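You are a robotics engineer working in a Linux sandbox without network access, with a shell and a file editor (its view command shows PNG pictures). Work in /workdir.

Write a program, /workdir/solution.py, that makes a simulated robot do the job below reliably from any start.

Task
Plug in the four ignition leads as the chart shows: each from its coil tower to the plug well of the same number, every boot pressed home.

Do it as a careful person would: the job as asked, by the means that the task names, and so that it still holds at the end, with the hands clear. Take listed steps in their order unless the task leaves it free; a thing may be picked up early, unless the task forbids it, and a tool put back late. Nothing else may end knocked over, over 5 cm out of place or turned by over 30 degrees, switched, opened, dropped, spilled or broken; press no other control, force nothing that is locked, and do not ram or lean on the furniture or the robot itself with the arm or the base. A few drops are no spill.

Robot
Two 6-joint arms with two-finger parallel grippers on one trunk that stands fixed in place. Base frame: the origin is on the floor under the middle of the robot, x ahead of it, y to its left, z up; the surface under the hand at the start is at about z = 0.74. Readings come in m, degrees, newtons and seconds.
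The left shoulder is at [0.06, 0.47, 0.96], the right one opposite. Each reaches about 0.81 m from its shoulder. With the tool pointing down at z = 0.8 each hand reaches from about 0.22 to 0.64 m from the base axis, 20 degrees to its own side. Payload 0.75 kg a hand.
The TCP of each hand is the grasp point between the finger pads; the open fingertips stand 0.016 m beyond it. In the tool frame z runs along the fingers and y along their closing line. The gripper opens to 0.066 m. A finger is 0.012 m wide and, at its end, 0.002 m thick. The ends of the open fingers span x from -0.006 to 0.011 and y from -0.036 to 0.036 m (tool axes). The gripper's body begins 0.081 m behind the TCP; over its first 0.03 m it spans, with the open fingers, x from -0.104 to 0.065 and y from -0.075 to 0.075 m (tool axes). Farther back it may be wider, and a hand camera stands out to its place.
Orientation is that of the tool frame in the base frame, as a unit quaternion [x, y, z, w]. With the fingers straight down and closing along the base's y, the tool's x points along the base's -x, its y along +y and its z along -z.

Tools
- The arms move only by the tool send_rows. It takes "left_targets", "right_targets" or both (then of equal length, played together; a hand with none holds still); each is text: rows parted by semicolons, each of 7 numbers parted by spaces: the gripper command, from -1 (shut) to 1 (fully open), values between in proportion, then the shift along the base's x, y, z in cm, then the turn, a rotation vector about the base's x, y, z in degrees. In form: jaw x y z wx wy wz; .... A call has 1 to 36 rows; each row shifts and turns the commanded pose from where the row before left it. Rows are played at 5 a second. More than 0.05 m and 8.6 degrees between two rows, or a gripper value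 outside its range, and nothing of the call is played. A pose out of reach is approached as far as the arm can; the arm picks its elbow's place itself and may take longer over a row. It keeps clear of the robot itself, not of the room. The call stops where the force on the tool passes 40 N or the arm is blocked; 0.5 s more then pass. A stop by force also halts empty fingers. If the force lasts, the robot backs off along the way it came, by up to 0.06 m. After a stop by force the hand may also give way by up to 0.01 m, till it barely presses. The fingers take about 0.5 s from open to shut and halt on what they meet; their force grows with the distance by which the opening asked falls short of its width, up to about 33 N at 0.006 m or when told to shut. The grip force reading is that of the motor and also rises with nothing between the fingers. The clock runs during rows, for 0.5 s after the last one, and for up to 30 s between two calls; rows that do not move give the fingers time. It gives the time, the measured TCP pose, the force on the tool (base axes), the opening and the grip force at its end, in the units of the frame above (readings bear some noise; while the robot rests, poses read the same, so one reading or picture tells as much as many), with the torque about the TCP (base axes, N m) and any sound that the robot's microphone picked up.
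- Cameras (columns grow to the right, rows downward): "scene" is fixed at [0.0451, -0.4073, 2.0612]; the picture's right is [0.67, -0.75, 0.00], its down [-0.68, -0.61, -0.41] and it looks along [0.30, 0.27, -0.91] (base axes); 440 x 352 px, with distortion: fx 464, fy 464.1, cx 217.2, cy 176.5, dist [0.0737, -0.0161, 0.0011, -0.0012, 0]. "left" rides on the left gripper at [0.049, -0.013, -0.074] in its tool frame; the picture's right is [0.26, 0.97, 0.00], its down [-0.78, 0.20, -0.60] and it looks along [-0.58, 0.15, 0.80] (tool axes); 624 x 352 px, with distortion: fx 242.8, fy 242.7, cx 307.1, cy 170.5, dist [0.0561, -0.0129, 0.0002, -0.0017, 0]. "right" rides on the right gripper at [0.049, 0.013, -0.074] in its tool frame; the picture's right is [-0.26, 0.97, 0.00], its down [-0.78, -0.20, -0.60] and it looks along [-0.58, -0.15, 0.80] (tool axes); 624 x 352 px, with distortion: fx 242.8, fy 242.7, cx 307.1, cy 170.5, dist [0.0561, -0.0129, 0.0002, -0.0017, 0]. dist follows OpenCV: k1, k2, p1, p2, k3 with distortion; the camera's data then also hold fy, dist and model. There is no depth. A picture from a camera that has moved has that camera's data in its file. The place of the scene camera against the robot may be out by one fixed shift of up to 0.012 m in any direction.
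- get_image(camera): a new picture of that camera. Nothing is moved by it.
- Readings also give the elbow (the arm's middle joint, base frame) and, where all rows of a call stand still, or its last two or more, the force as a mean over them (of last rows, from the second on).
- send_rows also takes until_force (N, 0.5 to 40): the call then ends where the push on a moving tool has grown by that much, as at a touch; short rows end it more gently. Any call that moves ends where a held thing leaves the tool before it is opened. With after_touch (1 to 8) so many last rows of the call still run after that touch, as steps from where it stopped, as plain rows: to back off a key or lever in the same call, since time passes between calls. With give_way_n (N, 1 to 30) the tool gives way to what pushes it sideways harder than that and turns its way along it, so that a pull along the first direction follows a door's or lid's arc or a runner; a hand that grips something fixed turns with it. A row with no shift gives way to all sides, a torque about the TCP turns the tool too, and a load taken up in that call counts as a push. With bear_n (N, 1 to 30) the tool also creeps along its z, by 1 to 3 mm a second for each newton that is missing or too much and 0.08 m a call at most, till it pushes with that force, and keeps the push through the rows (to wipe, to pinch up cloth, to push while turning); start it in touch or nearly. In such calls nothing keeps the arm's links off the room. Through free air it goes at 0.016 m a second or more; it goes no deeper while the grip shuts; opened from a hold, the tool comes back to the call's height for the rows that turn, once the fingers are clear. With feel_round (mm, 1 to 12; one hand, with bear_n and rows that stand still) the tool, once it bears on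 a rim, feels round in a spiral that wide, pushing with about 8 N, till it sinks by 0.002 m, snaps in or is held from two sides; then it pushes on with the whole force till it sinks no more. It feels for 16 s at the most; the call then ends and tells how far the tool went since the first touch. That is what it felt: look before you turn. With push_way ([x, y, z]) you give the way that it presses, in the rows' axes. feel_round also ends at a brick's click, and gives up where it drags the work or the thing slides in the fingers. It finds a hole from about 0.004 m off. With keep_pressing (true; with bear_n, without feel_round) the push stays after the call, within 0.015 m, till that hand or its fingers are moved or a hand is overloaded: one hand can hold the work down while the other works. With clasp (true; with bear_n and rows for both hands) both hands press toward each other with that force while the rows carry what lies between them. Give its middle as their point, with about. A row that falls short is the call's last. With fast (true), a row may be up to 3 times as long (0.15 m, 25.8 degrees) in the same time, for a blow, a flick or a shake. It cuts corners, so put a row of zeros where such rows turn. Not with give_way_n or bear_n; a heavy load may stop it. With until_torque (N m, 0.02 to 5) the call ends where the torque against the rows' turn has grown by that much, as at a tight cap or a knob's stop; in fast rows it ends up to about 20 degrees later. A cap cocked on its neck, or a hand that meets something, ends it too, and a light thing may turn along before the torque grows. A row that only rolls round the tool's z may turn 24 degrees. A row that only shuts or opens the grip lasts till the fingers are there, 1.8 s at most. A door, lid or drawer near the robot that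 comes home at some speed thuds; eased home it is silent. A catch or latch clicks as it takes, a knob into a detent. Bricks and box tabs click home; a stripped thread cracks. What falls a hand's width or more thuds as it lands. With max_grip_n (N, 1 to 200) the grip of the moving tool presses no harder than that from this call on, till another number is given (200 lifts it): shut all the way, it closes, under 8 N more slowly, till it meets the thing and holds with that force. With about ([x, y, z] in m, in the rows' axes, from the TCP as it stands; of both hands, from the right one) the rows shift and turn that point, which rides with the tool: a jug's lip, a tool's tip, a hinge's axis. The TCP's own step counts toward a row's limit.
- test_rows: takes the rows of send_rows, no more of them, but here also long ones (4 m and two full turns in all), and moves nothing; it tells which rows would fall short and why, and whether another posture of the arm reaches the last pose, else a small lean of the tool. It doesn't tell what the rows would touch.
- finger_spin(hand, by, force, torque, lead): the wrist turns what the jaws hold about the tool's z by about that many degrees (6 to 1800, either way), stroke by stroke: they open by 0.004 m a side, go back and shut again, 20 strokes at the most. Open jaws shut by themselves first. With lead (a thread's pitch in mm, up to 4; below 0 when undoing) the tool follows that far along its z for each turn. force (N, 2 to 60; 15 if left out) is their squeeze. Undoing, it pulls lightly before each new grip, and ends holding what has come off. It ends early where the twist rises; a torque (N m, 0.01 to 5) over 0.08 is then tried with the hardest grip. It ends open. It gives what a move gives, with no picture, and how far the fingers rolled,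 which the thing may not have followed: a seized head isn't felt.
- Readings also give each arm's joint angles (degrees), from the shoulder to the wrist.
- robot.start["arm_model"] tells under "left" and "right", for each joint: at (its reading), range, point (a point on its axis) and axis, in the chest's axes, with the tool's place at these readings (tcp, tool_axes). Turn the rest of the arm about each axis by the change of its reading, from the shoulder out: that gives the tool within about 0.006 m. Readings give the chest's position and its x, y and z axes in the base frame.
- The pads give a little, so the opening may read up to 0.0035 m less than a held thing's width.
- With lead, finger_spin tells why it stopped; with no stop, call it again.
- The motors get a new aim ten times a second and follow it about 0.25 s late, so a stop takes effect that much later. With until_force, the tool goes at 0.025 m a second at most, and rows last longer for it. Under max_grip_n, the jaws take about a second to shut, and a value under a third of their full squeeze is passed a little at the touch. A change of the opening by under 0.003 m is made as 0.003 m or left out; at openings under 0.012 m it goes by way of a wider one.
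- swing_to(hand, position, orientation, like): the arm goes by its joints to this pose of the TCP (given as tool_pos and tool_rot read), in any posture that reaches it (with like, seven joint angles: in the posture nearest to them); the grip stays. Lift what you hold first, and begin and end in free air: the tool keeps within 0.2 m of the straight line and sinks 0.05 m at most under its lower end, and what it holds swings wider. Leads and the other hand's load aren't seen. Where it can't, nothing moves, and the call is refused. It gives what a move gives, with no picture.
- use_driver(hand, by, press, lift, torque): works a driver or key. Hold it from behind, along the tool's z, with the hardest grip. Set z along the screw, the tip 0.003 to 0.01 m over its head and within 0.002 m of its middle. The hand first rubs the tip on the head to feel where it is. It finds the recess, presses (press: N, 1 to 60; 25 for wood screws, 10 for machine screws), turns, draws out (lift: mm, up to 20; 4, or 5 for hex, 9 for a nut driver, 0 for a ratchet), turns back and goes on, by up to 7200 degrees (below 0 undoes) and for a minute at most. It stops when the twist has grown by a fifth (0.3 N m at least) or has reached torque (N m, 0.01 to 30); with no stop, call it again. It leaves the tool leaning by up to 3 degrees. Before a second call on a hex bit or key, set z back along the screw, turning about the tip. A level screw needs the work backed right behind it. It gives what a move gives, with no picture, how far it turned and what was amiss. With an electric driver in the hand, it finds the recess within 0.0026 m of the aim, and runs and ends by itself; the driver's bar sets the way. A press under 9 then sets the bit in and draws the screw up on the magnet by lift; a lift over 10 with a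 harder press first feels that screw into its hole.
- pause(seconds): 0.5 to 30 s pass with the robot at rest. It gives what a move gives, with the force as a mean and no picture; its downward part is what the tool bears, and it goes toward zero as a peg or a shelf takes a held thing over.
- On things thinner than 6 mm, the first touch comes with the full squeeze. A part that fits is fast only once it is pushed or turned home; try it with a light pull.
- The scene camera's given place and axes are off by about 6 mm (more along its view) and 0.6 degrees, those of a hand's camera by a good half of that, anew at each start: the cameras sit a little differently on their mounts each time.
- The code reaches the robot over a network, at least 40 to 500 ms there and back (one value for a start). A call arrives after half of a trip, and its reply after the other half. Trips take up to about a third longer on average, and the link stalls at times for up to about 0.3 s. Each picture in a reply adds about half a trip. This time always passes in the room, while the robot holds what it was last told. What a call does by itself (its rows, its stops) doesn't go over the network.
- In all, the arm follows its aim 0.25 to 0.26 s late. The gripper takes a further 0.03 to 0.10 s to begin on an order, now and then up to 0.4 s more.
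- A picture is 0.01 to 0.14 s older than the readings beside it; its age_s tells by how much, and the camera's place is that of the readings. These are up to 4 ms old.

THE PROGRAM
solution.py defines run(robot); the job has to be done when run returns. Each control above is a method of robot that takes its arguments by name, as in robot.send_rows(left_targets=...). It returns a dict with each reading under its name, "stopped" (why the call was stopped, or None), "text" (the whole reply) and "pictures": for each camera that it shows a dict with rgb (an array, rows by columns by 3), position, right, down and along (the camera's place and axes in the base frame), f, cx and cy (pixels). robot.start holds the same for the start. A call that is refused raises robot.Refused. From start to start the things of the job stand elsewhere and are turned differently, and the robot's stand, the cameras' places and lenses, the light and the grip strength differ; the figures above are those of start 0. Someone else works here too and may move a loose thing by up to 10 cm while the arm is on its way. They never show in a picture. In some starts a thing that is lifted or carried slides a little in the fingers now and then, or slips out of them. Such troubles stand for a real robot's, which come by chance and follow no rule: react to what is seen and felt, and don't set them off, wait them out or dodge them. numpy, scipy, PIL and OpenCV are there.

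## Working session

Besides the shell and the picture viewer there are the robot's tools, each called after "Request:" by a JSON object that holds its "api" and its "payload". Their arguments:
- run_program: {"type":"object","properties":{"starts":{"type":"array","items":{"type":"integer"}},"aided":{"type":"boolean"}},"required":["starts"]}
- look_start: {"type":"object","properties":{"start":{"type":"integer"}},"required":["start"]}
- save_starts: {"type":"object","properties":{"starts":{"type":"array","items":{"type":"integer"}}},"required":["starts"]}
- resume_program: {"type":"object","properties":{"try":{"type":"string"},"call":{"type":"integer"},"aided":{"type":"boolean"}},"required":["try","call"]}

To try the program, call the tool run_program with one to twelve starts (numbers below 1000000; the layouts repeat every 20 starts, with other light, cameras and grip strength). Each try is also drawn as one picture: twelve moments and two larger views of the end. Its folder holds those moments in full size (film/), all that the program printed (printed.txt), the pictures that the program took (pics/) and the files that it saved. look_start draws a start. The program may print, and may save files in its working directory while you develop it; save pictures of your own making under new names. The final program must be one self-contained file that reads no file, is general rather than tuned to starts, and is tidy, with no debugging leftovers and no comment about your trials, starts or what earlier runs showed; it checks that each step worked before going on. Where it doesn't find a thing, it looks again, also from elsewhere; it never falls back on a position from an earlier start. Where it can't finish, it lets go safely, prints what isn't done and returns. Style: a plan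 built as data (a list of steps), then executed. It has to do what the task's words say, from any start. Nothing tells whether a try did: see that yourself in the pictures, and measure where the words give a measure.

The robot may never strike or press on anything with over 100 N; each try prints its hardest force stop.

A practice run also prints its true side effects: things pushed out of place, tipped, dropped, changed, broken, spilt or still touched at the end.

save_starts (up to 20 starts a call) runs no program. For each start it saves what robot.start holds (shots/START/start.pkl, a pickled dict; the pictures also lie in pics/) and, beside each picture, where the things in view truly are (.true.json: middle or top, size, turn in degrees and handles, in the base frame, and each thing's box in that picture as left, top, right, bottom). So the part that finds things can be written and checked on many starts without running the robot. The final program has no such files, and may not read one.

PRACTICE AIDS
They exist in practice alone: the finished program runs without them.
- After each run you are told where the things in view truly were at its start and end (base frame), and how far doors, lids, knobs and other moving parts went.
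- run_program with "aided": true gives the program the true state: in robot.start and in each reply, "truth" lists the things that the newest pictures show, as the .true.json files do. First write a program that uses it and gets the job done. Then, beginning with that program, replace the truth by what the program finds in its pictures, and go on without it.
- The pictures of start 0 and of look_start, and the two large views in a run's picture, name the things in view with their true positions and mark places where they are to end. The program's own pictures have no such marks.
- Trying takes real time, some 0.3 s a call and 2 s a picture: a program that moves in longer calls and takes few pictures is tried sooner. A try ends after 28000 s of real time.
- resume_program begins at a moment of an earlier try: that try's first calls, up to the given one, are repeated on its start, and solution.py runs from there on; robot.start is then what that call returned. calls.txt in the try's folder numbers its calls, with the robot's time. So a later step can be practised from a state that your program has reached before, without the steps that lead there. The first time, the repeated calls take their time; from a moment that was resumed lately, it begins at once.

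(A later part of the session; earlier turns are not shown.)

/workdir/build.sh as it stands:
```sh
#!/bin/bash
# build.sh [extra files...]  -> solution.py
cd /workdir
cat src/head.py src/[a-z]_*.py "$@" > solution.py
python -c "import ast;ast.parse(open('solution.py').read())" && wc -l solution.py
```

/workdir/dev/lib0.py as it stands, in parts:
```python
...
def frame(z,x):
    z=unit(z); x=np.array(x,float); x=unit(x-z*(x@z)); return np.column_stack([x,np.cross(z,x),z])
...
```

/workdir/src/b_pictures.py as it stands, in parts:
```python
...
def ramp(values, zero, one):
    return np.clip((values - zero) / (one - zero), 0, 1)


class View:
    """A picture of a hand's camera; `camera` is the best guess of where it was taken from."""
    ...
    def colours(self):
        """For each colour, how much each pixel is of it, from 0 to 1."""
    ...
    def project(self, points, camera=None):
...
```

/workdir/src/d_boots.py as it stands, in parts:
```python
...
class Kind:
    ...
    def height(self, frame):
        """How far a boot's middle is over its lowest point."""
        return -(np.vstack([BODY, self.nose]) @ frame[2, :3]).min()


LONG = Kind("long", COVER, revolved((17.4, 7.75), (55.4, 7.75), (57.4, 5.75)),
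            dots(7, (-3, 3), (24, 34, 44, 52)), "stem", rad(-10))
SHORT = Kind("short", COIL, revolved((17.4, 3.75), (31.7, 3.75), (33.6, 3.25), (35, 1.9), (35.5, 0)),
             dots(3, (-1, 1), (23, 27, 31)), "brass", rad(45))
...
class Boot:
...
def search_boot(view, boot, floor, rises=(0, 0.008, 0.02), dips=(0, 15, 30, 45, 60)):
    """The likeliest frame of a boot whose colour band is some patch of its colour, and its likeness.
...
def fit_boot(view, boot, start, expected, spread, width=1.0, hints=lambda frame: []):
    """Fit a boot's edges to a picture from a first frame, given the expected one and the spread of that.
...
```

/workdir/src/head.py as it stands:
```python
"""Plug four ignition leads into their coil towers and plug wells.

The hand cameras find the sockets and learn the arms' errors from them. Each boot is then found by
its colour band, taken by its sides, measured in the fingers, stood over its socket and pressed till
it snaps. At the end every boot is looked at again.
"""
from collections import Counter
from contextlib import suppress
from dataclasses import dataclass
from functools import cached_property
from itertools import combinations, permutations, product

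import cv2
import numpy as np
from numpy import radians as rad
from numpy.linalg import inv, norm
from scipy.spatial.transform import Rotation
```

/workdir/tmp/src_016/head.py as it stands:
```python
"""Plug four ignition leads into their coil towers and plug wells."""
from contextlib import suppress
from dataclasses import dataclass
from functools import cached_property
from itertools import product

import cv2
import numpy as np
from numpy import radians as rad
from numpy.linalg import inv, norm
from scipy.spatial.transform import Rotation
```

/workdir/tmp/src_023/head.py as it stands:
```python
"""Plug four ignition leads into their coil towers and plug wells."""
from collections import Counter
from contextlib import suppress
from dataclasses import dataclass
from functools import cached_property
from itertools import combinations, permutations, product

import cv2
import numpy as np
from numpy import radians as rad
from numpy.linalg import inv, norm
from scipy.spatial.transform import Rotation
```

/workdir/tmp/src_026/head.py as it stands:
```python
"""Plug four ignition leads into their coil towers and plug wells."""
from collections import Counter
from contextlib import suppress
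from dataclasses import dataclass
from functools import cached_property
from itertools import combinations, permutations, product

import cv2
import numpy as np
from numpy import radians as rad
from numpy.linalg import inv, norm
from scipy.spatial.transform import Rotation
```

View /workdir/runs/040_start144504/pics/421_right.png

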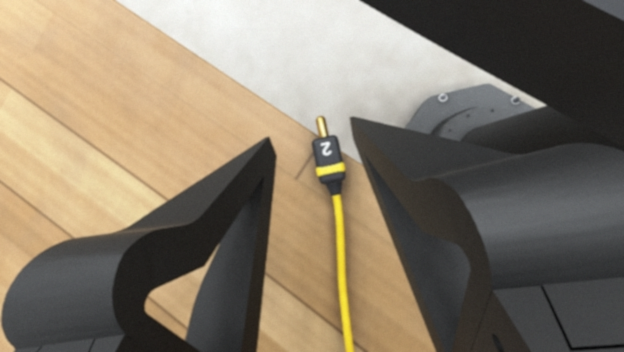

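```bash
cd /workdir && cat runs/040_start144504/pics/421_right.json; echo; sed -n 1,24p src/d_boots.py; sed -n 60,150p src/d_boots.py; cat src/b_pictures.py
```

```text
{"position": [0.277, -0.3222, 0.9384], "right": [-0.5594, 0.8013, -0.212], "down": [0.8159, 0.5774, 0.0296], "along": [0.1461, -0.1564, -0.9768], "f": 242.8, "cx": 307.1, "cy": 170.5, "fy": 242.7, "dist": [0.0561, -0.0129, 0.0002, -0.0017, 0], "model": "radial", "age_s": 0.031}


# ---------------------------------------------------------------- boots
# A boot's frame lies in the middle of its square body, with z towards the end that is plugged in.


def revolved(*profile):
    return np.vstack([circle(16) * radius + UP * z for z, radius in profile]) / 1000


def rounded_box(half_sizes, radius):
    angles = np.linspace(0, np.pi / 2, 4)
    octant = np.array([level(a) * np.cos(b) + UP * np.sin(b) for a in angles for b in angles])
    corner = np.array(half_sizes) - radius + radius * octant
    return np.vstack([corner * signs for signs in product((1, -1), repeat=3)]) / 1000


def dots(towards, across, along):
    return np.array(list(product([towards], across, along))) / 1000


COLOURS = {1: "red", 2: "yellow", 3: "green", 4: "blue"}
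BOOT_HALF = 0.0103
BODY = rounded_box((10.1, 10.1, 17.45), 3.2)
    partner: "Boot" = None  # at the lead's other end
    frame: np.ndarray = None  # where it was last seen or left
    entered: bool = False  # it stands in its socket
    seated: bool = False

    def __str__(self):
        return f"{self.kind.name} boot {self.number} ({self.colour})"


def likeness(view, boot, centres, axes):
    """How much the picture looks like this boot at each of many places, from 0 to 1."""
    across = unit(np.cross(axes, view.camera[:3, 3] - centres))
    frames = np.stack([np.cross(across, axes), across, axes], 1)

    def share(colour, points, hidden=0.35):
        pixels = view.project(centres[:, None] + points @ frames)
        return np.where(view.shows(pixels), view.sample(view.colours[colour], pixels), hidden).mean(1)

    band = share(boot.colour, dots(9, (-4, 0, 4), (-8.5, -6.5)), 0)
    body = share("dark", np.vstack([dots(9, (-4.5, 4.5), (-13.5, -1.5, 14.5)), dots(4, [0], (-22, -26))]))
    cable = share(boot.colour, dots(2, [0], (-32, -35)))
    beside = share(boot.colour, dots(0, (-17, 17), [-7.5]), 0)
    backwards = share("stem", dots(5, (-4, 0, 4), (-37, -43)), 0)
    nose = share(boot.kind.nose_colour, boot.kind.nose_dots, 0.1) * (1 - backwards**2)
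    nose *= 1 - 0.2 * share(boot.kind.nose_colour, dots(0, [0], [5]) + boot.kind.tip, 0)
    return band * body**2 * (0.6 + 0.4 * cable) * (1 - 0.8 * beside) * (1 if boot.entered else nose)


def frame_along(centre, axis, up=UP):
    across = unit(np.cross(axis, up))
    return pose(centre, np.column_stack([np.cross(across, axis), across, axis]))


def search_boot(view, boot, floor, rises=(0, 0.008, 0.02), dips=(0, 15, 30, 45, 60)):
    """The likeliest frame of a boot whose colour band is some patch of its colour, and its likeness.

    The boot is tried at several rises over a floor, with its tip dipping by several angles.
    """
    mask = (view.colours[boot.colour] * view.free > 0.5).astype(np.uint8)
    _, _, stats, middles = cv2.connectedComponentsWithStats(mask)
    rays, headings, best = view.rays(middles), circle(60), (None, 0.0)
    if boot.partner.entered:
        stats[norm(np.cross(rays, boot.partner.frame[:3, 3] - view.camera[:3, 3]), axis=1) < 0.025] = 0
    for dip, rise in product(rad(dips), rises):
        axes = headings * np.cos(dip) - UP * np.sin(dip)
        height = floor + rise + boot.kind.height(frame_along(0 * UP, axes[0])) + 0.0075 * np.sin(dip) + 0.008 * np.cos(dip)
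        bands = view.on_level(rays, height)
        scales = view.focal[0] / np.maximum((bands - view.camera[:3, 3]) @ view.camera[:3, 2], 1e-3)
        areas = stats[:, cv2.CC_STAT_AREA] / scales**2
        for k in np.flatnonzero((areas > 2e-5) & (areas < 4e-4) & (scales > 450)):
            centres = bands[k] + 0.008 * unit(rays[k] - axes * (axes @ rays[k])[:, None]) + 0.0075 * axes
            scores = likeness(view, boot, centres, axes) * (1 - 2 * rise - 0.05 * dip)
            if scores.max() > best[1]:
                best = frame_along(centres[scores.argmax()], axes[scores.argmax()]), scores.max()
    return best


def search_near(view, boot, frame, spread):
    """The likeliest frame of a boot within about `spread` (a shift and a turn) of a given one."""
    draws = np.random.default_rng(0).normal(size=(3, 1500, 6))
    for shrink, draw in zip((1, 0.5, 0.25), draws):
        changes = draw * spread * shrink
        axes = Rotation.from_rotvec(changes[:, 3:]).apply(UP) @ frame[:3, :3].T
        scores = likeness(view, boot, place(frame, changes[:, :3]), axes)
        good = np.argsort(scores - 0.01 * (draw**2).sum(1))[-30:]
        frame = frame @ nudge(changes[good].mean(0))
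    return frame, scores[good].mean()


def boot_edges(view, boot, frame):
    """Points of a boot's visible edges, their outward normals in the picture, and what rises across them."""
    parts = [(BODY, "value"), (CONE, "value"), (boot.kind.nose, boot.kind.nose_colour)][:2 if boot.entered else 3]
    hulls, edges = [], []
    for points, _ in parts:
        pixels = view.project(place(frame, points)).astype(np.float32)
        order = cv2.convexHull(pixels, returnPoints=False)[:, 0]
        hulls.append((points[order], pixels[order]))
    for (points, pixels), (_, feature) in zip(hulls, parts):
        sides = np.roll(pixels, -1, 0) - pixels
        lengths = norm(sides, axis=1)
        marks = np.arange(0, lengths.sum() - 0.1, max(2, lengths.sum() / 60))
        side = np.searchsorted(lengths.cumsum(), marks, "right")
        part = 1 - ((lengths.cumsum()[side] - marks) / lengths[side])[:, None]
        spots = pixels[side] + part * sides[side]
        clear = [all(other is pixels or cv2.pointPolygonTest(other, spot.tolist(), True) < -1.5 for _, other in hulls)
                 for spot in spots]
        on_edge = points[side] + part * (np.roll(points, -1, 0) - points)[side]
        edges.append((on_edge[clear], (unit(sides[side])[:, ::-1] * [1, -1])[clear], feature))
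    eye = place(inv(frame), view.camera[:3, 3])
    for face in circle(4):
        if unit(eye - face * BOOT_HALF) @ face > 0.3:


# ---------------------------------------------------------------- pictures

# The outer edge, the end and the inner edge of a shut finger, and its knuckle, in the tool frame.
FINGER_EDGES = np.array([[[14.4, 15.2, -14.3], [8.7, 3.6, 13.4]], [[4.5, 0, 16.3], [0, 0, 16.3]],
                         [[-2.2, 0.2, 14.1], [-9.3, 2.2, -5.6]]]) / 1000
FINGER_PARTS = [np.array([[18.5, 23.7, -34.4], [8.2, 2.5, 15.9], [6, 0, 16.3], [-1.4, 0, 16.3], [-23, 6, -44],
                          [-5, 35, -60]]) / 1000,
                np.array([[18, 20, -32], [23, 30, -41], [26, 34, -50], [23, 34, -62], [15, 8, -62]]) / 1000]
STEP = np.array([-1, -1, -1, 0, 1, 1, 1]) / 3
RIDGE = np.array([-1, -0.5, 0, 1, 1, 1, 0, -0.5, -1]) / 3


def ramp(values, zero, one):
    return np.clip((values - zero) / (one - zero), 0, 1)


class View:
    """A picture of a hand's camera; `camera` is the best guess of where it was taken from."""

    def __init__(self, picture, opening):
        self.rgb = picture["rgb"].astype(np.float32)
        self.grey = np.log(self.rgb.mean(2) + 12)
        self.focal = np.array([picture["f"], picture.get("fy", picture["f"])])
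        self.centre = np.array([picture["cx"], picture["cy"]])
        self.distortion = np.array(picture.get("dist", np.zeros(5)), float)
        self.read = pose(picture["position"], np.column_stack([picture[k] for k in ("right", "down", "along")]))
        self.camera, self.opening = self.read, opening
        self.tool, self.rings = None, []  # set by the survey
        self.free = np.ones(self.grey.shape, np.float32)

    @cached_property
    def colours(self):
        """For each colour, how much each pixel is of it, from 0 to 1."""
        red, green, blue = np.moveaxis(np.log(cv2.GaussianBlur(self.rgb, None, 0.6) + 8), 2, 0)
        a, b = red - green, blue - green
        return {
            "red": ramp(a + b, 0.35, 0.6) * ramp(a, 0.45, 0.7),
            "yellow": ramp(-b, 0.55, 0.8) * ramp(a, -0.25, -0.1) * ramp(a, 0.55, 0.4),
            "green": ramp(-a, 0.2, 0.45) * ramp(-b, 0.0, 0.2),
            "blue": ramp(b, 0.2, 0.42) * ramp(-a, 0.1, 0.3),
            "stem": ramp(a + b, 0.08, 0.22) * ramp(a, 0.2, 0.35) * ramp(a, 1.05, 0.85),
            "brass": ramp(-b, 0.42, 0.65) * ramp(a, -0.1, 0.05),
            "dark": ramp(self.rgb.max(2), 125, 85) * ramp(np.hypot(a, b), 0.55, 0.3),
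        }

    @cached_property
    def features(self):
        """Pictures that get brighter from a boot's body, stem or pin to what lies behind."""
        red, green, blue = np.moveaxis(self.rgb, 2, 0)
        return {"value": self.rgb.max(2) / 150, "stem": (2 * green - red - blue) / 80,
                "brass": np.log((blue + 12) / (green + 12)) * 0.7}

    def hide_fingers(self, tool):
        for side in (1, -1):
            for part in FINGER_PARTS:
                corners = self.project(place(tool, (part + [0, self.opening / 2, 0]) * [1, side, 1]))
                cv2.fillConvexPoly(self.free, cv2.convexHull(corners.astype(np.int32)), 0)
        self.free = cv2.erode(self.free, np.ones((5, 5)))

    def project(self, points, camera=None):
        local = place(inv(self.camera if camera is None else camera), points)
        flat = local[..., :2] / np.maximum(local[..., 2:], 1e-3)
        k1, k2, p1, p2, k3 = self.distortion
        x, y = np.moveaxis(np.clip(flat, -20, 20), -1, 0)
        r2 = np.minimum(x * x + y * y, 3)
        gain = 1 + r2 * (k1 + r2 * (k2 + r2 * k3)) + 2 * (p1 * y + p2 * x)
        return np.stack([x * gain + p2 * r2, y * gain + p1 * r2], -1) * self.focal + self.centre

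    def rays(self, pixels):
        flat = (np.reshape(pixels, (-1, 1, 2)) - self.centre) / self.focal
        flat = cv2.undistortPoints(flat, np.eye(3), self.distortion)[:, 0]
        return unit(np.column_stack([flat, np.ones(len(flat))])) @ self.camera[:3, :3].T

    def on_level(self, rays, height):
        origin = self.camera[:3, 3]
        return origin + rays * ((height - origin[2]) / np.minimum(rays[:, 2], -0.05))[:, None]

    @staticmethod
    def sample(image, pixels, border=cv2.BORDER_REPLICATE):
        grid = np.reshape(pixels, (-1, pixels.shape[-2], 2)).astype(np.float32)
        values = cv2.remap(image, grid, None, cv2.INTER_LINEAR, borderMode=border)
        return values.reshape(pixels.shape[:-1] + image.shape[2:])

    def shows(self, pixels):
        return self.sample(self.free, pixels, cv2.BORDER_CONSTANT) > 0.99

    def profiles(self, image, pixels, normals, reach):
        """The image along each normal, in steps of half a pixel."""
        steps = np.arange(-2 * reach, 2 * reach + 1) / 2
        return self.sample(image, pixels[:, None] + steps[:, None] * normals[:, None])


def best_match(profiles, kernel):
    """Where (pixels from the middle) and how strongly each profile matches a kernel."""
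    response = np.lib.stride_tricks.sliding_window_view(profiles, len(kernel), 1) @ kernel
    offsets = (np.arange(response.shape[1]) - response.shape[1] // 2) / 2
    inner = response[:, 1:-1]
    peaks = (inner >= response[:, :-2]) & (inner >= response[:, 2:])
    nearness = 1 - 0.5 * (offsets[1:-1] / offsets[-1]) ** 2
    best, rows = (inner * peaks * nearness).argmax(1), np.arange(len(inner))
    before, top, after = (response[rows, best + k] for k in range(3))
    between = np.clip((before - after) / np.minimum(before - 2 * top + after, -1e-9) / 4, -0.25, 0.25)
    return offsets[best + 1] + between, top * peaks[rows, best]


def adjust(misses, guess, prior, information, rounds=3):
    """Robust least squares of misses (in standard deviations) under a Gaussian prior."""
    for _ in range(rounds):
        miss, jacobian = slopes(misses, guess)
        weighted = jacobian.T / (1 + (miss / 2) ** 2)
        total = information + weighted @ jacobian
        guess = guess - np.linalg.solve(total, weighted @ miss + information @ (guess - prior))
    return guess, inv(total)


def circle(count):
    angles = np.arange(count) * 2 * np.pi / count
    return np.column_stack([np.cos(angles), np.sin(angles), np.zeros(count)])
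```

```bash
cd /workdir/dev && cat > why2s.py <<'EOF'
from core import *
f='/workdir/runs/040_start144504/pics/421_right'
p=json.load(open(f+'.json'));p['rgb']=cv2.imread(f+'.png')[:,:,::-1].copy()
v=View(p,0.034)
b=Boot(2,'yellow',SHORT);b.partner=Boot(2,'yellow',LONG)
print('true centre projects to',v.project(np.array([[0.275,-0.343,0.751]])))
fr,sc=search_boot(v,b,0.74);print(sc,None if fr is None else (fr[:3,3],fr[:3,2]))
for name,px in dict(band=(330,171),body=(319,152),body2=(331,180),cone=(334,189),pin=(322,127),cable=(337,205),wood=(300,175),wood2=(352,180),floor=(300,90)).items():
    x,y=px;print(name,v.rgb[y,x],{k:round(float(c[y,x]),2) for k,c in v.colours.items() if c[y,x]>0})
if fr is not None:
    fr2,q=fit_boot(v,b,fr,fr,np.r_[[0.008]*3,rad([15,15])],hints=lambda frame:[(frame[2,3]-SHORT.height(frame)-.74)/.0015]);print(q,fr2[:3,3],fr2[:3,2])
sl=np.s_[100:230,280:380]
ims=[v.rgb[sl]]+[np.dstack([v.colours[k][sl]*255]*3) for k in('yellow','dark','brass')]
cv2.imwrite('/workdir/tmp/p.png',cv2.resize(np.hstack(ims).astype(np.uint8),None,fx=3.5,fy=3.5,interpolation=cv2.INTER_NEAREST)[:,:,::-1])
EOF
python why2s.py
```

```text
true centre projects to [[338.6764 145.4432]]
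0.13416097514467124 (array([ 0.2927, -0.3334,  0.7797]), array([ 0.6436,  0.5795, -0.5   ]))
band [249. 241. 106.] {'yellow': 0.9, 'brass': 0.88}
body [88. 91. 98.] {'dark': 0.68}
body2 [52. 52. 57.] {'dark': 1.0}
cone [60. 60. 64.] {'dark': 1.0}
pin [254. 247. 200.] {}
cable [250. 234.  67.] {'yellow': 1.0, 'brass': 1.0}
wood [173. 146. 112.] {}
wood2 [160. 135. 103.] {}
floor [215. 214. 207.] {}
0.6120168188086662 [ 0.2952 -0.335   0.7587] [ 0.6828  0.6506 -0.3324]
```

View /workdir/tmp/p.png

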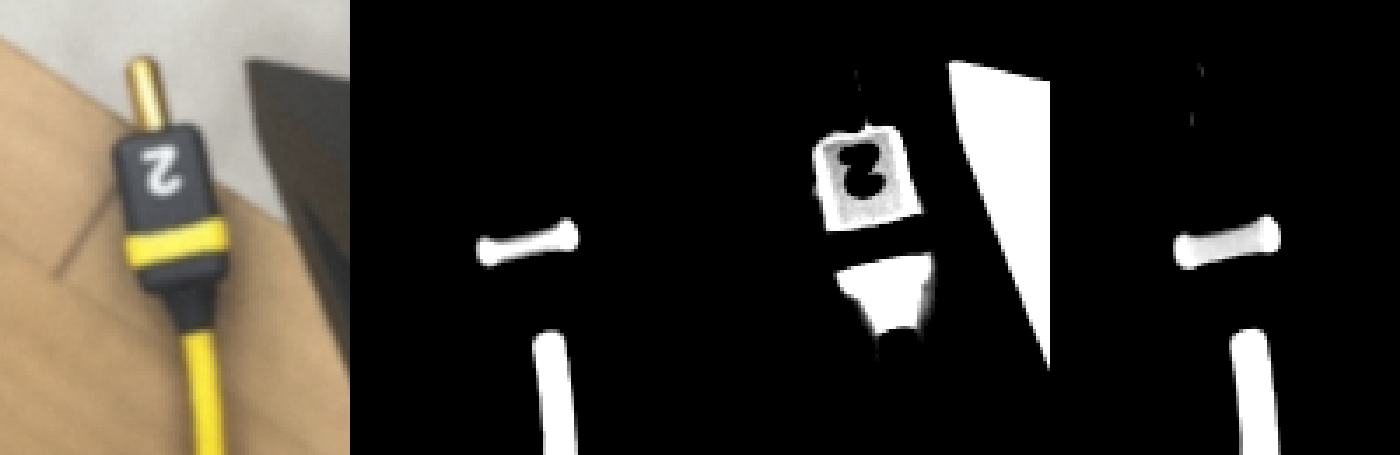

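```bash
cd /workdir && ls dev | tr '\n' ' '; echo; find runs -name "*.png" -path "*pics*" | wc -l; du -sh runs tmp shots; ls -laS tmp | head -8; cd dev && cat >> why2s.py <<'EOF'
r,g,bl=np.moveaxis(np.log(cv2.GaussianBlur(v.rgb,None,.6)+8),2,0)
np.set_printoptions(precision=2,suppress=True,linewidth=200)
for y in (121,127,133): print(y,'a',(r-g)[y,315:330],'\n    b',(bl-g)[y,315:330],'\n    v',v.rgb.max(2)[y,315:330])
EOF
python why2s.py | tail -9
```

```text
ba.py brief.py camroom.py chart.py core.py drop.py e1.py e2.py e3.py e4.py e4h.py e5.py ed.py geo.py headtab.py headtab2.py kin.py kin0.py lib0.py m1.py m2.py m3.py m4.py m5.py moved.py only_scan.py order11.py pics.py raw.py rec.py resume.py resume_extra.py rims.py scans.py show.py stops.py swing.py t1.py t10.py t11.py t2.py t3.py t4.py t5.py t6.py t7.py t8.py t9.py tilt2.py tilts.py tw.py why2s.py x1.py x2.py 
6
337M	runs
2.4G	tmp
52M	shots
total 2457900
-rw-r--r-- 1 agent agent 39544298 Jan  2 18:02 scan_18_1.pkl
-rw-r--r-- 1 agent agent 39544298 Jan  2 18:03 scan_18_10.pkl
-rw-r--r-- 1 agent agent 39544298 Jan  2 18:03 scan_18_11.pkl
-rw-r--r-- 1 agent agent 39544298 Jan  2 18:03 scan_18_12.pkl
-rw-r--r-- 1 agent agent 39544298 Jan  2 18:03 scan_18_13.pkl
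-rw-r--r-- 1 agent agent 39544298 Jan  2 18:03 scan_18_15.pkl
-rw-r--r-- 1 agent agent 39544298 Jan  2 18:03 scan_18_17.pkl
121 a [0.07 0.12 0.13 0.09 0.05 0.04 0.04 0.07 0.1  0.12 0.09 0.05 0.03 0.02 0.01] 
    b [-0.12 -0.25 -0.4  -0.4  -0.35 -0.32 -0.33 -0.38 -0.45 -0.39 -0.19 -0.09 -0.06 -0.04 -0.03] 
    v [188. 164. 166. 205. 241. 255. 246. 212. 158. 120. 143. 184. 200. 202. 203.]
127 a [0.04 0.07 0.12 0.14 0.11 0.07 0.04 0.03 0.04 0.07 0.1  0.1  0.06 0.03 0.02] 
    b [-0.05 -0.11 -0.23 -0.36 -0.37 -0.29 -0.24 -0.21 -0.24 -0.3  -0.34 -0.24 -0.12 -0.07 -0.04] 
    v [202. 193. 173. 172. 202. 235. 253. 254. 231. 180. 131. 138. 176. 199. 209.]
133 a [0.06 0.06 0.08 0.13 0.16 0.15 0.1  0.06 0.03 0.03 0.05 0.08 0.09 0.05 0.03] 
    b [-0.1  -0.09 -0.12 -0.22 -0.38 -0.46 -0.39 -0.3  -0.25 -0.25 -0.29 -0.33 -0.26 -0.12 -0.06] 
    v [178. 190. 189. 174. 159. 173. 208. 240. 252. 242. 205. 145. 122. 157. 188.]
```

```bash
cd /workdir && rm -f tmp/scan_*.pkl && python - <<'EOF'
p='src/b_pictures.py';s=open(p).read()
a='''        a, b = red - green, blue - green
        return {'''
b='''        a, b = red - green, blue - green
        glint = ramp(self.rgb.max(2), 200, 235) * ramp(a, 0.18, 0.1)  # makes metal look pale
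        return {'''
assert a in s; s=s.replace(a,b)
a='''"brass": ramp(-b, 0.42, 0.65) * ramp(a, -0.1, 0.05),'''
b='''"brass": ramp(0.33 * glint - b, 0.42, 0.65) * ramp(a, -0.1, 0.05),'''
assert a in s; s=s.replace(a,b)
open(p,'w').write(s)
EOF
cd dev && python why2s.py | sed -n '2p;12p'; cd .. && ./build.sh dev/rec.py
```

```text
0.3423233926296234 (array([ 0.2886, -0.3432,  0.7502]), array([-0.6691, -0.7431,  0.    ]))
0.8871830699067165 [ 0.2885 -0.3434  0.7481] [-0.6783 -0.7346 -0.0163]
1442 solution.py
```

Request:
{"api": "run_program", "payload": {"starts": [144504,699109,525019,2010,2112,2214,2315,2416,2517,2618], "aided": true}}

```text
start 144504: the program ran to its end; ended at 555 s after 428 calls; force stops 0; side effects: none; picture: runs/041_start144504/film.png
truly, at the start (base frame, m): red ignition lead middle [0.392, -0.124, 0.744]; red long boot middle [0.395, 0.218, 0.75], turned -92.0 degrees; red short boot middle [0.388, -0.453, 0.75], turned 86.0 degrees; yellow ignition lead middle [0.301, -0.069, 0.744]; yellow long boot middle [0.296, 0.252, 0.75], turned -85.0 degrees; yellow short boot middle [0.307, -0.378, 0.75], turned -136.0 degrees; green ignition lead middle [0.449, -0.062, 0.745]; green long boot middle [0.463, 0.179, 0.75], turned -94.0 degrees; green short boot middle [0.435, -0.291, 0.75], turned -103.0 degrees; blue ignition lead middle [0.352, -0.06, 0.745]; blue long boot middle [0.342, 0.166, 0.75], turned -91.0 degrees; blue short boot middle [0.362, -0.274, 0.75], turned 86.0 degrees; lead chart middle [0.754, 0.045, 0.873], turned -92.0 degrees
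truly, at the end (base frame, m): red ignition lead middle [0.593, -0.079, 0.957]; red long boot middle [0.565, 0.135, 0.805], turned -9.0 degrees; red short boot middle [0.589, -0.275, 0.821], turned 136.0 degrees; yellow ignition lead middle [0.566, -0.149, 0.952]; yellow long boot middle [0.565, 0.047, 0.805], turned -9.0 degrees; yellow short boot middle [0.541, -0.333, 0.821], turned 136.0 degrees; green ignition lead middle [0.568, -0.159, 0.93]; green long boot middle [0.565, -0.041, 0.805], turned -35.0 degrees; green short boot middle [0.541, -0.275, 0.821], turned -135.0 degrees; blue ignition lead middle [0.579, -0.231, 0.927]; blue long boot middle [0.565, -0.129, 0.805], turned -10.0 degrees; blue short boot middle [0.59, -0.333, 0.821], turned 136.0 degrees

start 699109: the program ran to its end; ended at 611 s after 409 calls; force stops 0; side effects: none; picture: runs/041_start699109/film.png
truly, at the start (base frame, m): red ignition lead middle [0.413, -0.008, 0.744]; red long boot middle [0.412, 0.333, 0.75], turned -91.0 degrees; red short boot middle [0.415, -0.338, 0.75], turned 91.0 degrees; yellow ignition lead middle [0.273, -0.091, 0.744]; yellow long boot middle [0.269, 0.23, 0.75], turned -85.0 degrees; green ignition lead middle [0.377, 0.1, 0.745]; green long boot middle [0.371, 0.341, 0.75], turned -89.0 degrees; green short boot middle [0.383, -0.129, 0.75], turned -99.0 degrees; blue ignition lead middle [0.316, 0.033, 0.745]; blue long boot middle [0.309, 0.258, 0.75], turned -91.0 degrees; blue short boot middle [0.322, -0.182, 0.75], turned 86.0 degrees; lead chart middle [0.776, -0.006, 0.873], turned -92.0 degrees
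truly, at the end (base frame, m): red ignition lead middle [0.545, 0.022, 0.955]; red long boot middle [0.515, 0.235, 0.805], turned -9.0 degrees; red short boot middle [0.539, -0.175, 0.821], turned 90.0 degrees; yellow ignition lead middle [0.524, -0.052, 0.949]; yellow long boot middle [0.515, 0.147, 0.805], turned -9.0 degrees; yellow short boot middle [0.491, -0.233, 0.821], turned 135.0 degrees; green ignition lead middle [0.518, -0.057, 0.93]; green long boot middle [0.515, 0.059, 0.805], turned -8.0 degrees; green short boot middle [0.491, -0.175, 0.821], turned -125.0 degrees; blue ignition lead middle [0.528, -0.131, 0.927]; blue long boot middle [0.515, -0.029, 0.805], turned -19.0 degrees; blue short boot middle [0.539, -0.232, 0.821], turned 140.0 degrees

start 525019: the program ran to its end; ended at 558 s after 436 calls; force stops 0; side effects: none; picture: runs/041_start525019/film.png
truly, at the start (base frame, m): red ignition lead middle [0.373, -0.151, 0.744]; red long boot middle [0.385, 0.188, 0.75], turned -102.0 degrees; red short boot middle [0.375, -0.48, 0.75], turned 89.0 degrees; yellow ignition lead middle [0.274, -0.103, 0.744]; yellow long boot middle [0.283, 0.218, 0.75], turned -88.0 degrees; yellow short boot middle [0.265, -0.412, 0.75], turned -138.0 degrees; green ignition lead middle [0.402, -0.156, 0.745]; green long boot middle [0.407, 0.084, 0.75], turned -90.0 degrees; green short boot middle [0.412, -0.386, 0.75], turned 85.0 degrees; blue ignition lead middle [0.322, -0.064, 0.745]; blue long boot middle [0.321, 0.162, 0.75], turned -93.0 degrees; blue short boot middle [0.323, -0.279, 0.75], turned 84.0 degrees
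truly, at the end (base frame, m): red ignition lead middle [0.543, -0.127, 0.957]; red long boot middle [0.515, 0.085, 0.805], turned -9.0 degrees; red short boot middle [0.539, -0.325, 0.821], turned 134.0 degrees; yellow ignition lead middle [0.517, -0.199, 0.951]; yellow long boot middle [0.515, -0.003, 0.805], turned -9.0 degrees; yellow short boot middle [0.491, -0.383, 0.821], turned 135.0 degrees; green ignition lead middle [0.52, -0.213, 0.929]; green long boot middle [0.515, -0.091, 0.805], turned -11.0 degrees; green short boot middle [0.491, -0.325, 0.821], turned 135.0 degrees; blue ignition lead middle [0.528, -0.278, 0.928]; blue long boot middle [0.515, -0.179, 0.805], turned -10.0 degrees; blue short boot middle [0.539, -0.383, 0.821], turned -136.0 degrees

start 2010: the program ran to its end; ended at 581 s after 424 calls; force stops 0; side effects: none; picture: runs/041_start2010/film.png
truly, at the start (base frame, m): red ignition lead middle [0.429, -0.057, 0.744]; red long boot middle [0.38, 0.279, 0.75], turned -85.0 degrees; red short boot middle [0.481, -0.379, 0.75], turned -81.0 degrees; yellow ignition lead middle [0.3, -0.047, 0.744]; yellow long boot middle [0.295, 0.274, 0.75], turned -85.0 degrees; yellow short boot middle [0.306, -0.357, 0.75], turned -136.0 degrees; green ignition lead middle [0.451, -0.03, 0.747]; green long boot middle [0.455, 0.211, 0.75], turned -100.0 degrees; green short boot middle [0.436, -0.259, 0.751], turned -97.0 degrees; blue ignition lead middle [0.351, -0.099, 0.745]; blue long boot middle [0.353, 0.127, 0.75], turned -94.0 degrees; blue short boot middle [0.348, -0.313, 0.75], turned 83.0 degrees
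truly, at the end (base frame, m): red ignition lead middle [0.595, -0.072, 0.958]; red long boot middle [0.565, 0.135, 0.805], turned -10.0 degrees; red short boot middle [0.589, -0.274, 0.821], turned 180.0 degrees; yellow ignition lead middle [0.571, -0.15, 0.951]; yellow long boot middle [0.565, 0.047, 0.805], turned -10.0 degrees; green ignition lead middle [0.567, -0.158, 0.931]; green long boot middle [0.565, -0.041, 0.805], turned -31.0 degrees; green short boot middle [0.541, -0.275, 0.821], turned -136.0 degrees; blue ignition lead middle [0.577, -0.233, 0.926]; blue long boot middle [0.565, -0.129, 0.805], turned -11.0 degrees; blue short boot middle [0.589, -0.333, 0.821], turned 135.0 degrees

start 2112: the program ran to its end; ended at 652 s after 419 calls; force stops 0; side effects: none; picture: runs/041_start2112/film.png
truly, at the start (base frame, m): red ignition lead middle [0.382, 0.035, 0.744]; red long boot middle [0.384, 0.376, 0.75], turned -92.0 degrees; red short boot middle [0.379, -0.294, 0.75], turned 87.0 degrees; yellow ignition lead middle [0.31, -0.019, 0.744]; yellow long boot middle [0.319, 0.302, 0.75], turned -87.0 degrees; yellow short boot middle [0.302, -0.328, 0.75], turned -138.0 degrees; green ignition lead middle [0.432, -0.061, 0.745]; green long boot middle [0.436, 0.18, 0.75], turned -92.0 degrees; green short boot middle [0.428, -0.29, 0.75], turned -101.0 degrees; blue ignition lead middle [0.357, 0.02, 0.745]; blue long boot middle [0.357, 0.246, 0.75], turned -93.0 degrees; blue short boot middle [0.357, -0.195, 0.75], turned 83.0 degrees
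truly, at the end (base frame, m): red ignition lead middle [0.595, 0.022, 0.957]; red long boot middle [0.565, 0.235, 0.805], turned -5.0 degrees; red short boot middle [0.589, -0.175, 0.821], turned 140.0 degrees; yellow ignition lead middle [0.564, -0.051, 0.952]; yellow long boot middle [0.565, 0.147, 0.806], turned -10.0 degrees; yellow short boot middle [0.541, -0.233, 0.821], turned 140.0 degrees; green ignition lead middle [0.568, -0.062, 0.93]; green long boot middle [0.565, 0.059, 0.805], turned -9.0 degrees; green short boot middle [0.541, -0.175, 0.821], turned 146.0 degrees; blue ignition lead middle [0.577, -0.132, 0.927]; blue long boot middle [0.565, -0.029, 0.805], turned -29.0 degrees; blue short boot middle [0.589, -0.233, 0.821], turned 135.0 degrees

start 2214: the program ran to its end; ended at 694 s after 441 calls; force stops 0; side effects: none; picture: runs/041_start2214/film.png
truly, at the start (base frame, m): red ignition lead middle [0.379, -0.04, 0.744]; red long boot middle [0.398, 0.3, 0.75], turned -94.0 degrees; red short boot middle [0.36, -0.369, 0.75], turned -103.0 degrees; yellow ignition lead middle [0.285, -0.055, 0.744]; yellow long boot middle [0.263, 0.265, 0.75], turned -81.0 degrees; yellow short boot middle [0.299, -0.364, 0.75], turned 90.0 degrees; green ignition lead middle [0.406, -0.054, 0.745]; green long boot middle [0.409, 0.187, 0.75], turned -91.0 degrees; green short boot middle [0.403, -0.284, 0.75], turned 112.0 degrees; blue ignition lead middle [0.312, -0.022, 0.745]; blue long boot middle [0.32, 0.203, 0.75], turned -98.0 degrees; blue short boot middle [0.321, -0.237, 0.75], turned 99.0 degrees
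truly, at the end (base frame, m): red ignition lead middle [0.539, -0.027, 0.957]; red long boot middle [0.515, 0.185, 0.805], turned -4.0 degrees; red short boot middle [0.539, -0.225, 0.821], turned 135.0 degrees; yellow ignition lead middle [0.514, -0.1, 0.951]; yellow long boot middle [0.515, 0.097, 0.805], turned -10.0 degrees; yellow short boot middle [0.491, -0.283, 0.821], turned 134.0 degrees; green ignition lead middle [0.518, -0.108, 0.93]; green long boot middle [0.515, 0.009, 0.805], turned -9.0 degrees; green short boot middle [0.491, -0.225, 0.821], turned -130.0 degrees; blue ignition lead middle [0.528, -0.181, 0.927]; blue long boot middle [0.515, -0.079, 0.805], turned -30.0 degrees; blue short boot middle [0.539, -0.283, 0.821], turned 135.0 degrees

start 2315: the program ran to its end; ended at 632 s after 531 calls; force stops 0; side effects: none; picture: runs/041_start2315/film.png
truly, at the start (base frame, m): red ignition lead middle [0.33, -0.137, 0.744]; red long boot middle [0.317, 0.204, 0.75], turned -89.0 degrees; red short boot middle [0.342, -0.466, 0.75], turned 89.0 degrees; yellow ignition lead middle [0.268, -0.058, 0.744]; yellow long boot middle [0.275, 0.263, 0.75], turned -87.0 degrees; yellow short boot middle [0.262, -0.368, 0.75], turned -139.0 degrees; green ignition lead middle [0.393, -0.175, 0.745]; green long boot middle [0.398, 0.066, 0.75], turned -92.0 degrees; green short boot middle [0.389, -0.405, 0.75], turned -101.0 degrees; blue ignition lead middle [0.303, -0.132, 0.745]; blue long boot middle [0.297, 0.094, 0.75], turned -92.0 degrees; blue short boot middle [0.309, -0.346, 0.75], turned 85.0 degrees
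truly, at the end (base frame, m): red ignition lead middle [0.545, -0.128, 0.957]; red long boot middle [0.515, 0.085, 0.805], turned -9.0 degrees; red short boot middle [0.539, -0.325, 0.821], turned 135.0 degrees; yellow ignition lead middle [0.529, -0.196, 0.95]; yellow long boot middle [0.515, -0.003, 0.805], turned -9.0 degrees; yellow short boot middle [0.491, -0.383, 0.821], turned -135.0 degrees; green ignition lead middle [0.519, -0.213, 0.929]; green long boot middle [0.515, -0.091, 0.805], turned -10.0 degrees; green short boot middle [0.491, -0.325, 0.821], turned 136.0 degrees; blue ignition lead middle [0.528, -0.281, 0.927]; blue long boot middle [0.515, -0.179, 0.806], turned -10.0 degrees; blue short boot middle [0.539, -0.383, 0.821], turned 135.0 degrees

start 2416: the program ran to its end; ended at 661 s after 433 calls; force stops 0; side effects: none; picture: runs/041_start2416/film.png
truly, at the start (base frame, m): red ignition lead middle [0.364, 0.031, 0.744]; red long boot middle [0.38, 0.372, 0.75], turned -94.0 degrees; red short boot middle [0.348, -0.298, 0.75], turned 88.0 degrees; yellow ignition lead middle [0.286, 0.06, 0.744]; yellow long boot middle [0.309, 0.38, 0.75], turned -90.0 degrees; yellow short boot middle [0.264, -0.249, 0.75], turned 120.0 degrees; green ignition lead middle [0.396, -0.067, 0.745]; green long boot middle [0.402, 0.174, 0.75], turned -92.0 degrees; green short boot middle [0.39, -0.296, 0.75], turned -102.0 degrees; blue ignition lead middle [0.307, -0.03, 0.745]; blue long boot middle [0.309, 0.196, 0.75], turned -96.0 degrees; blue short boot middle [0.307, -0.245, 0.75], turned 91.0 degrees
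truly, at the end (base frame, m): red ignition lead middle [0.551, -0.02, 0.957]; red long boot middle [0.515, 0.185, 0.805], turned -7.0 degrees; red short boot middle [0.539, -0.225, 0.821], turned -136.0 degrees; yellow ignition lead middle [0.535, -0.098, 0.948]; yellow long boot middle [0.515, 0.097, 0.805], turned -11.0 degrees; yellow short boot middle [0.491, -0.283, 0.822], turned -137.0 degrees; green ignition lead middle [0.516, -0.108, 0.931]; green long boot middle [0.515, 0.009, 0.805], turned -11.0 degrees; green short boot middle [0.491, -0.225, 0.821], turned -132.0 degrees; blue ignition lead middle [0.524, -0.18, 0.927]; blue long boot middle [0.515, -0.079, 0.805], turned -31.0 degrees; blue short boot middle [0.539, -0.283, 0.821], turned 134.0 degrees

start 2517: the program ran to its end; ended at 738 s after 429 calls; force stops 0; side effects: none; picture: runs/041_start2517/film.png
truly, at the start (base frame, m): red ignition lead middle [0.333, 0.012, 0.744]; red long boot middle [0.318, 0.35, 0.75], turned -84.0 degrees; red short boot middle [0.325, -0.317, 0.75], turned -99.0 degrees; yellow ignition lead middle [0.268, -0.008, 0.744]; yellow long boot middle [0.258, 0.313, 0.75], turned -83.0 degrees; yellow short boot middle [0.278, -0.318, 0.75], turned -112.0 degrees; green ignition lead middle [0.405, -0.028, 0.745]; green long boot middle [0.403, 0.213, 0.75], turned -90.0 degrees; green short boot middle [0.407, -0.257, 0.75], turned -99.0 degrees; blue ignition lead middle [0.265, -0.003, 0.751]; blue long boot middle [0.284, 0.221, 0.753], turned -15.0 degrees; blue short boot middle [0.292, -0.214, 0.754], turned -164.0 degrees
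truly, at the end (base frame, m): red ignition lead middle [0.539, 0.022, 0.957]; red long boot middle [0.515, 0.235, 0.806], turned -5.0 degrees; red short boot middle [0.539, -0.175, 0.821], turned 140.0 degrees; yellow ignition lead middle [0.516, -0.052, 0.95]; yellow long boot middle [0.515, 0.147, 0.805], turned -9.0 degrees; yellow short boot middle [0.491, -0.233, 0.821], turned 140.0 degrees; green ignition lead middle [0.513, -0.062, 0.93]; green long boot middle [0.515, 0.059, 0.805], turned -10.0 degrees; green short boot middle [0.491, -0.175, 0.821], turned 106.0 degrees; blue ignition lead middle [0.521, -0.131, 0.925]; blue long boot middle [0.515, -0.029, 0.805], turned 75.0 degrees; blue short boot middle [0.539, -0.233, 0.821], turned 45.0 degrees

start 2618: the program ran to its end; ended at 661 s after 408 calls; force stops 0; side effects: none; picture: runs/041_start2618/film.png
truly, at the start (base frame, m): red ignition lead middle [0.387, -0.001, 0.744]; red long boot middle [0.376, 0.34, 0.75], turned -90.0 degrees; red short boot middle [0.397, -0.33, 0.75], turned 89.0 degrees; yellow ignition lead middle [0.293, -0.122, 0.744]; yellow long boot middle [0.293, 0.199, 0.75], turned -86.0 degrees; yellow short boot middle [0.294, -0.432, 0.75], turned -137.0 degrees; green ignition lead middle [0.436, -0.143, 0.745]; green long boot middle [0.423, 0.097, 0.75], turned -88.0 degrees; green short boot middle [0.448, -0.373, 0.75], turned -97.0 degrees; blue ignition lead middle [0.343, -0.061, 0.745]; blue long boot middle [0.336, 0.165, 0.75], turned -91.0 degrees; blue short boot middle [0.349, -0.275, 0.75], turned 86.0 degrees
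truly, at the end (base frame, m): red ignition lead middle [0.595, -0.07, 0.959]; red long boot middle [0.565, 0.135, 0.805], turned -9.0 degrees; red short boot middle [0.589, -0.275, 0.821], turned -135.0 degrees; yellow ignition lead middle [0.566, -0.15, 0.952]; yellow long boot middle [0.565, 0.047, 0.806], turned -9.0 degrees; yellow short boot middle [0.541, -0.333, 0.821], turned 135.0 degrees; green ignition lead middle [0.569, -0.162, 0.929]; green long boot middle [0.565, -0.041, 0.805], turned 5.0 degrees; green short boot middle [0.541, -0.275, 0.821], turned 135.0 degrees; blue ignition lead middle [0.578, -0.231, 0.927]; blue long boot middle [0.565, -0.129, 0.805], turned -10.0 degrees; blue short boot middle [0.589, -0.333, 0.821], turned 135.0 degrees
```

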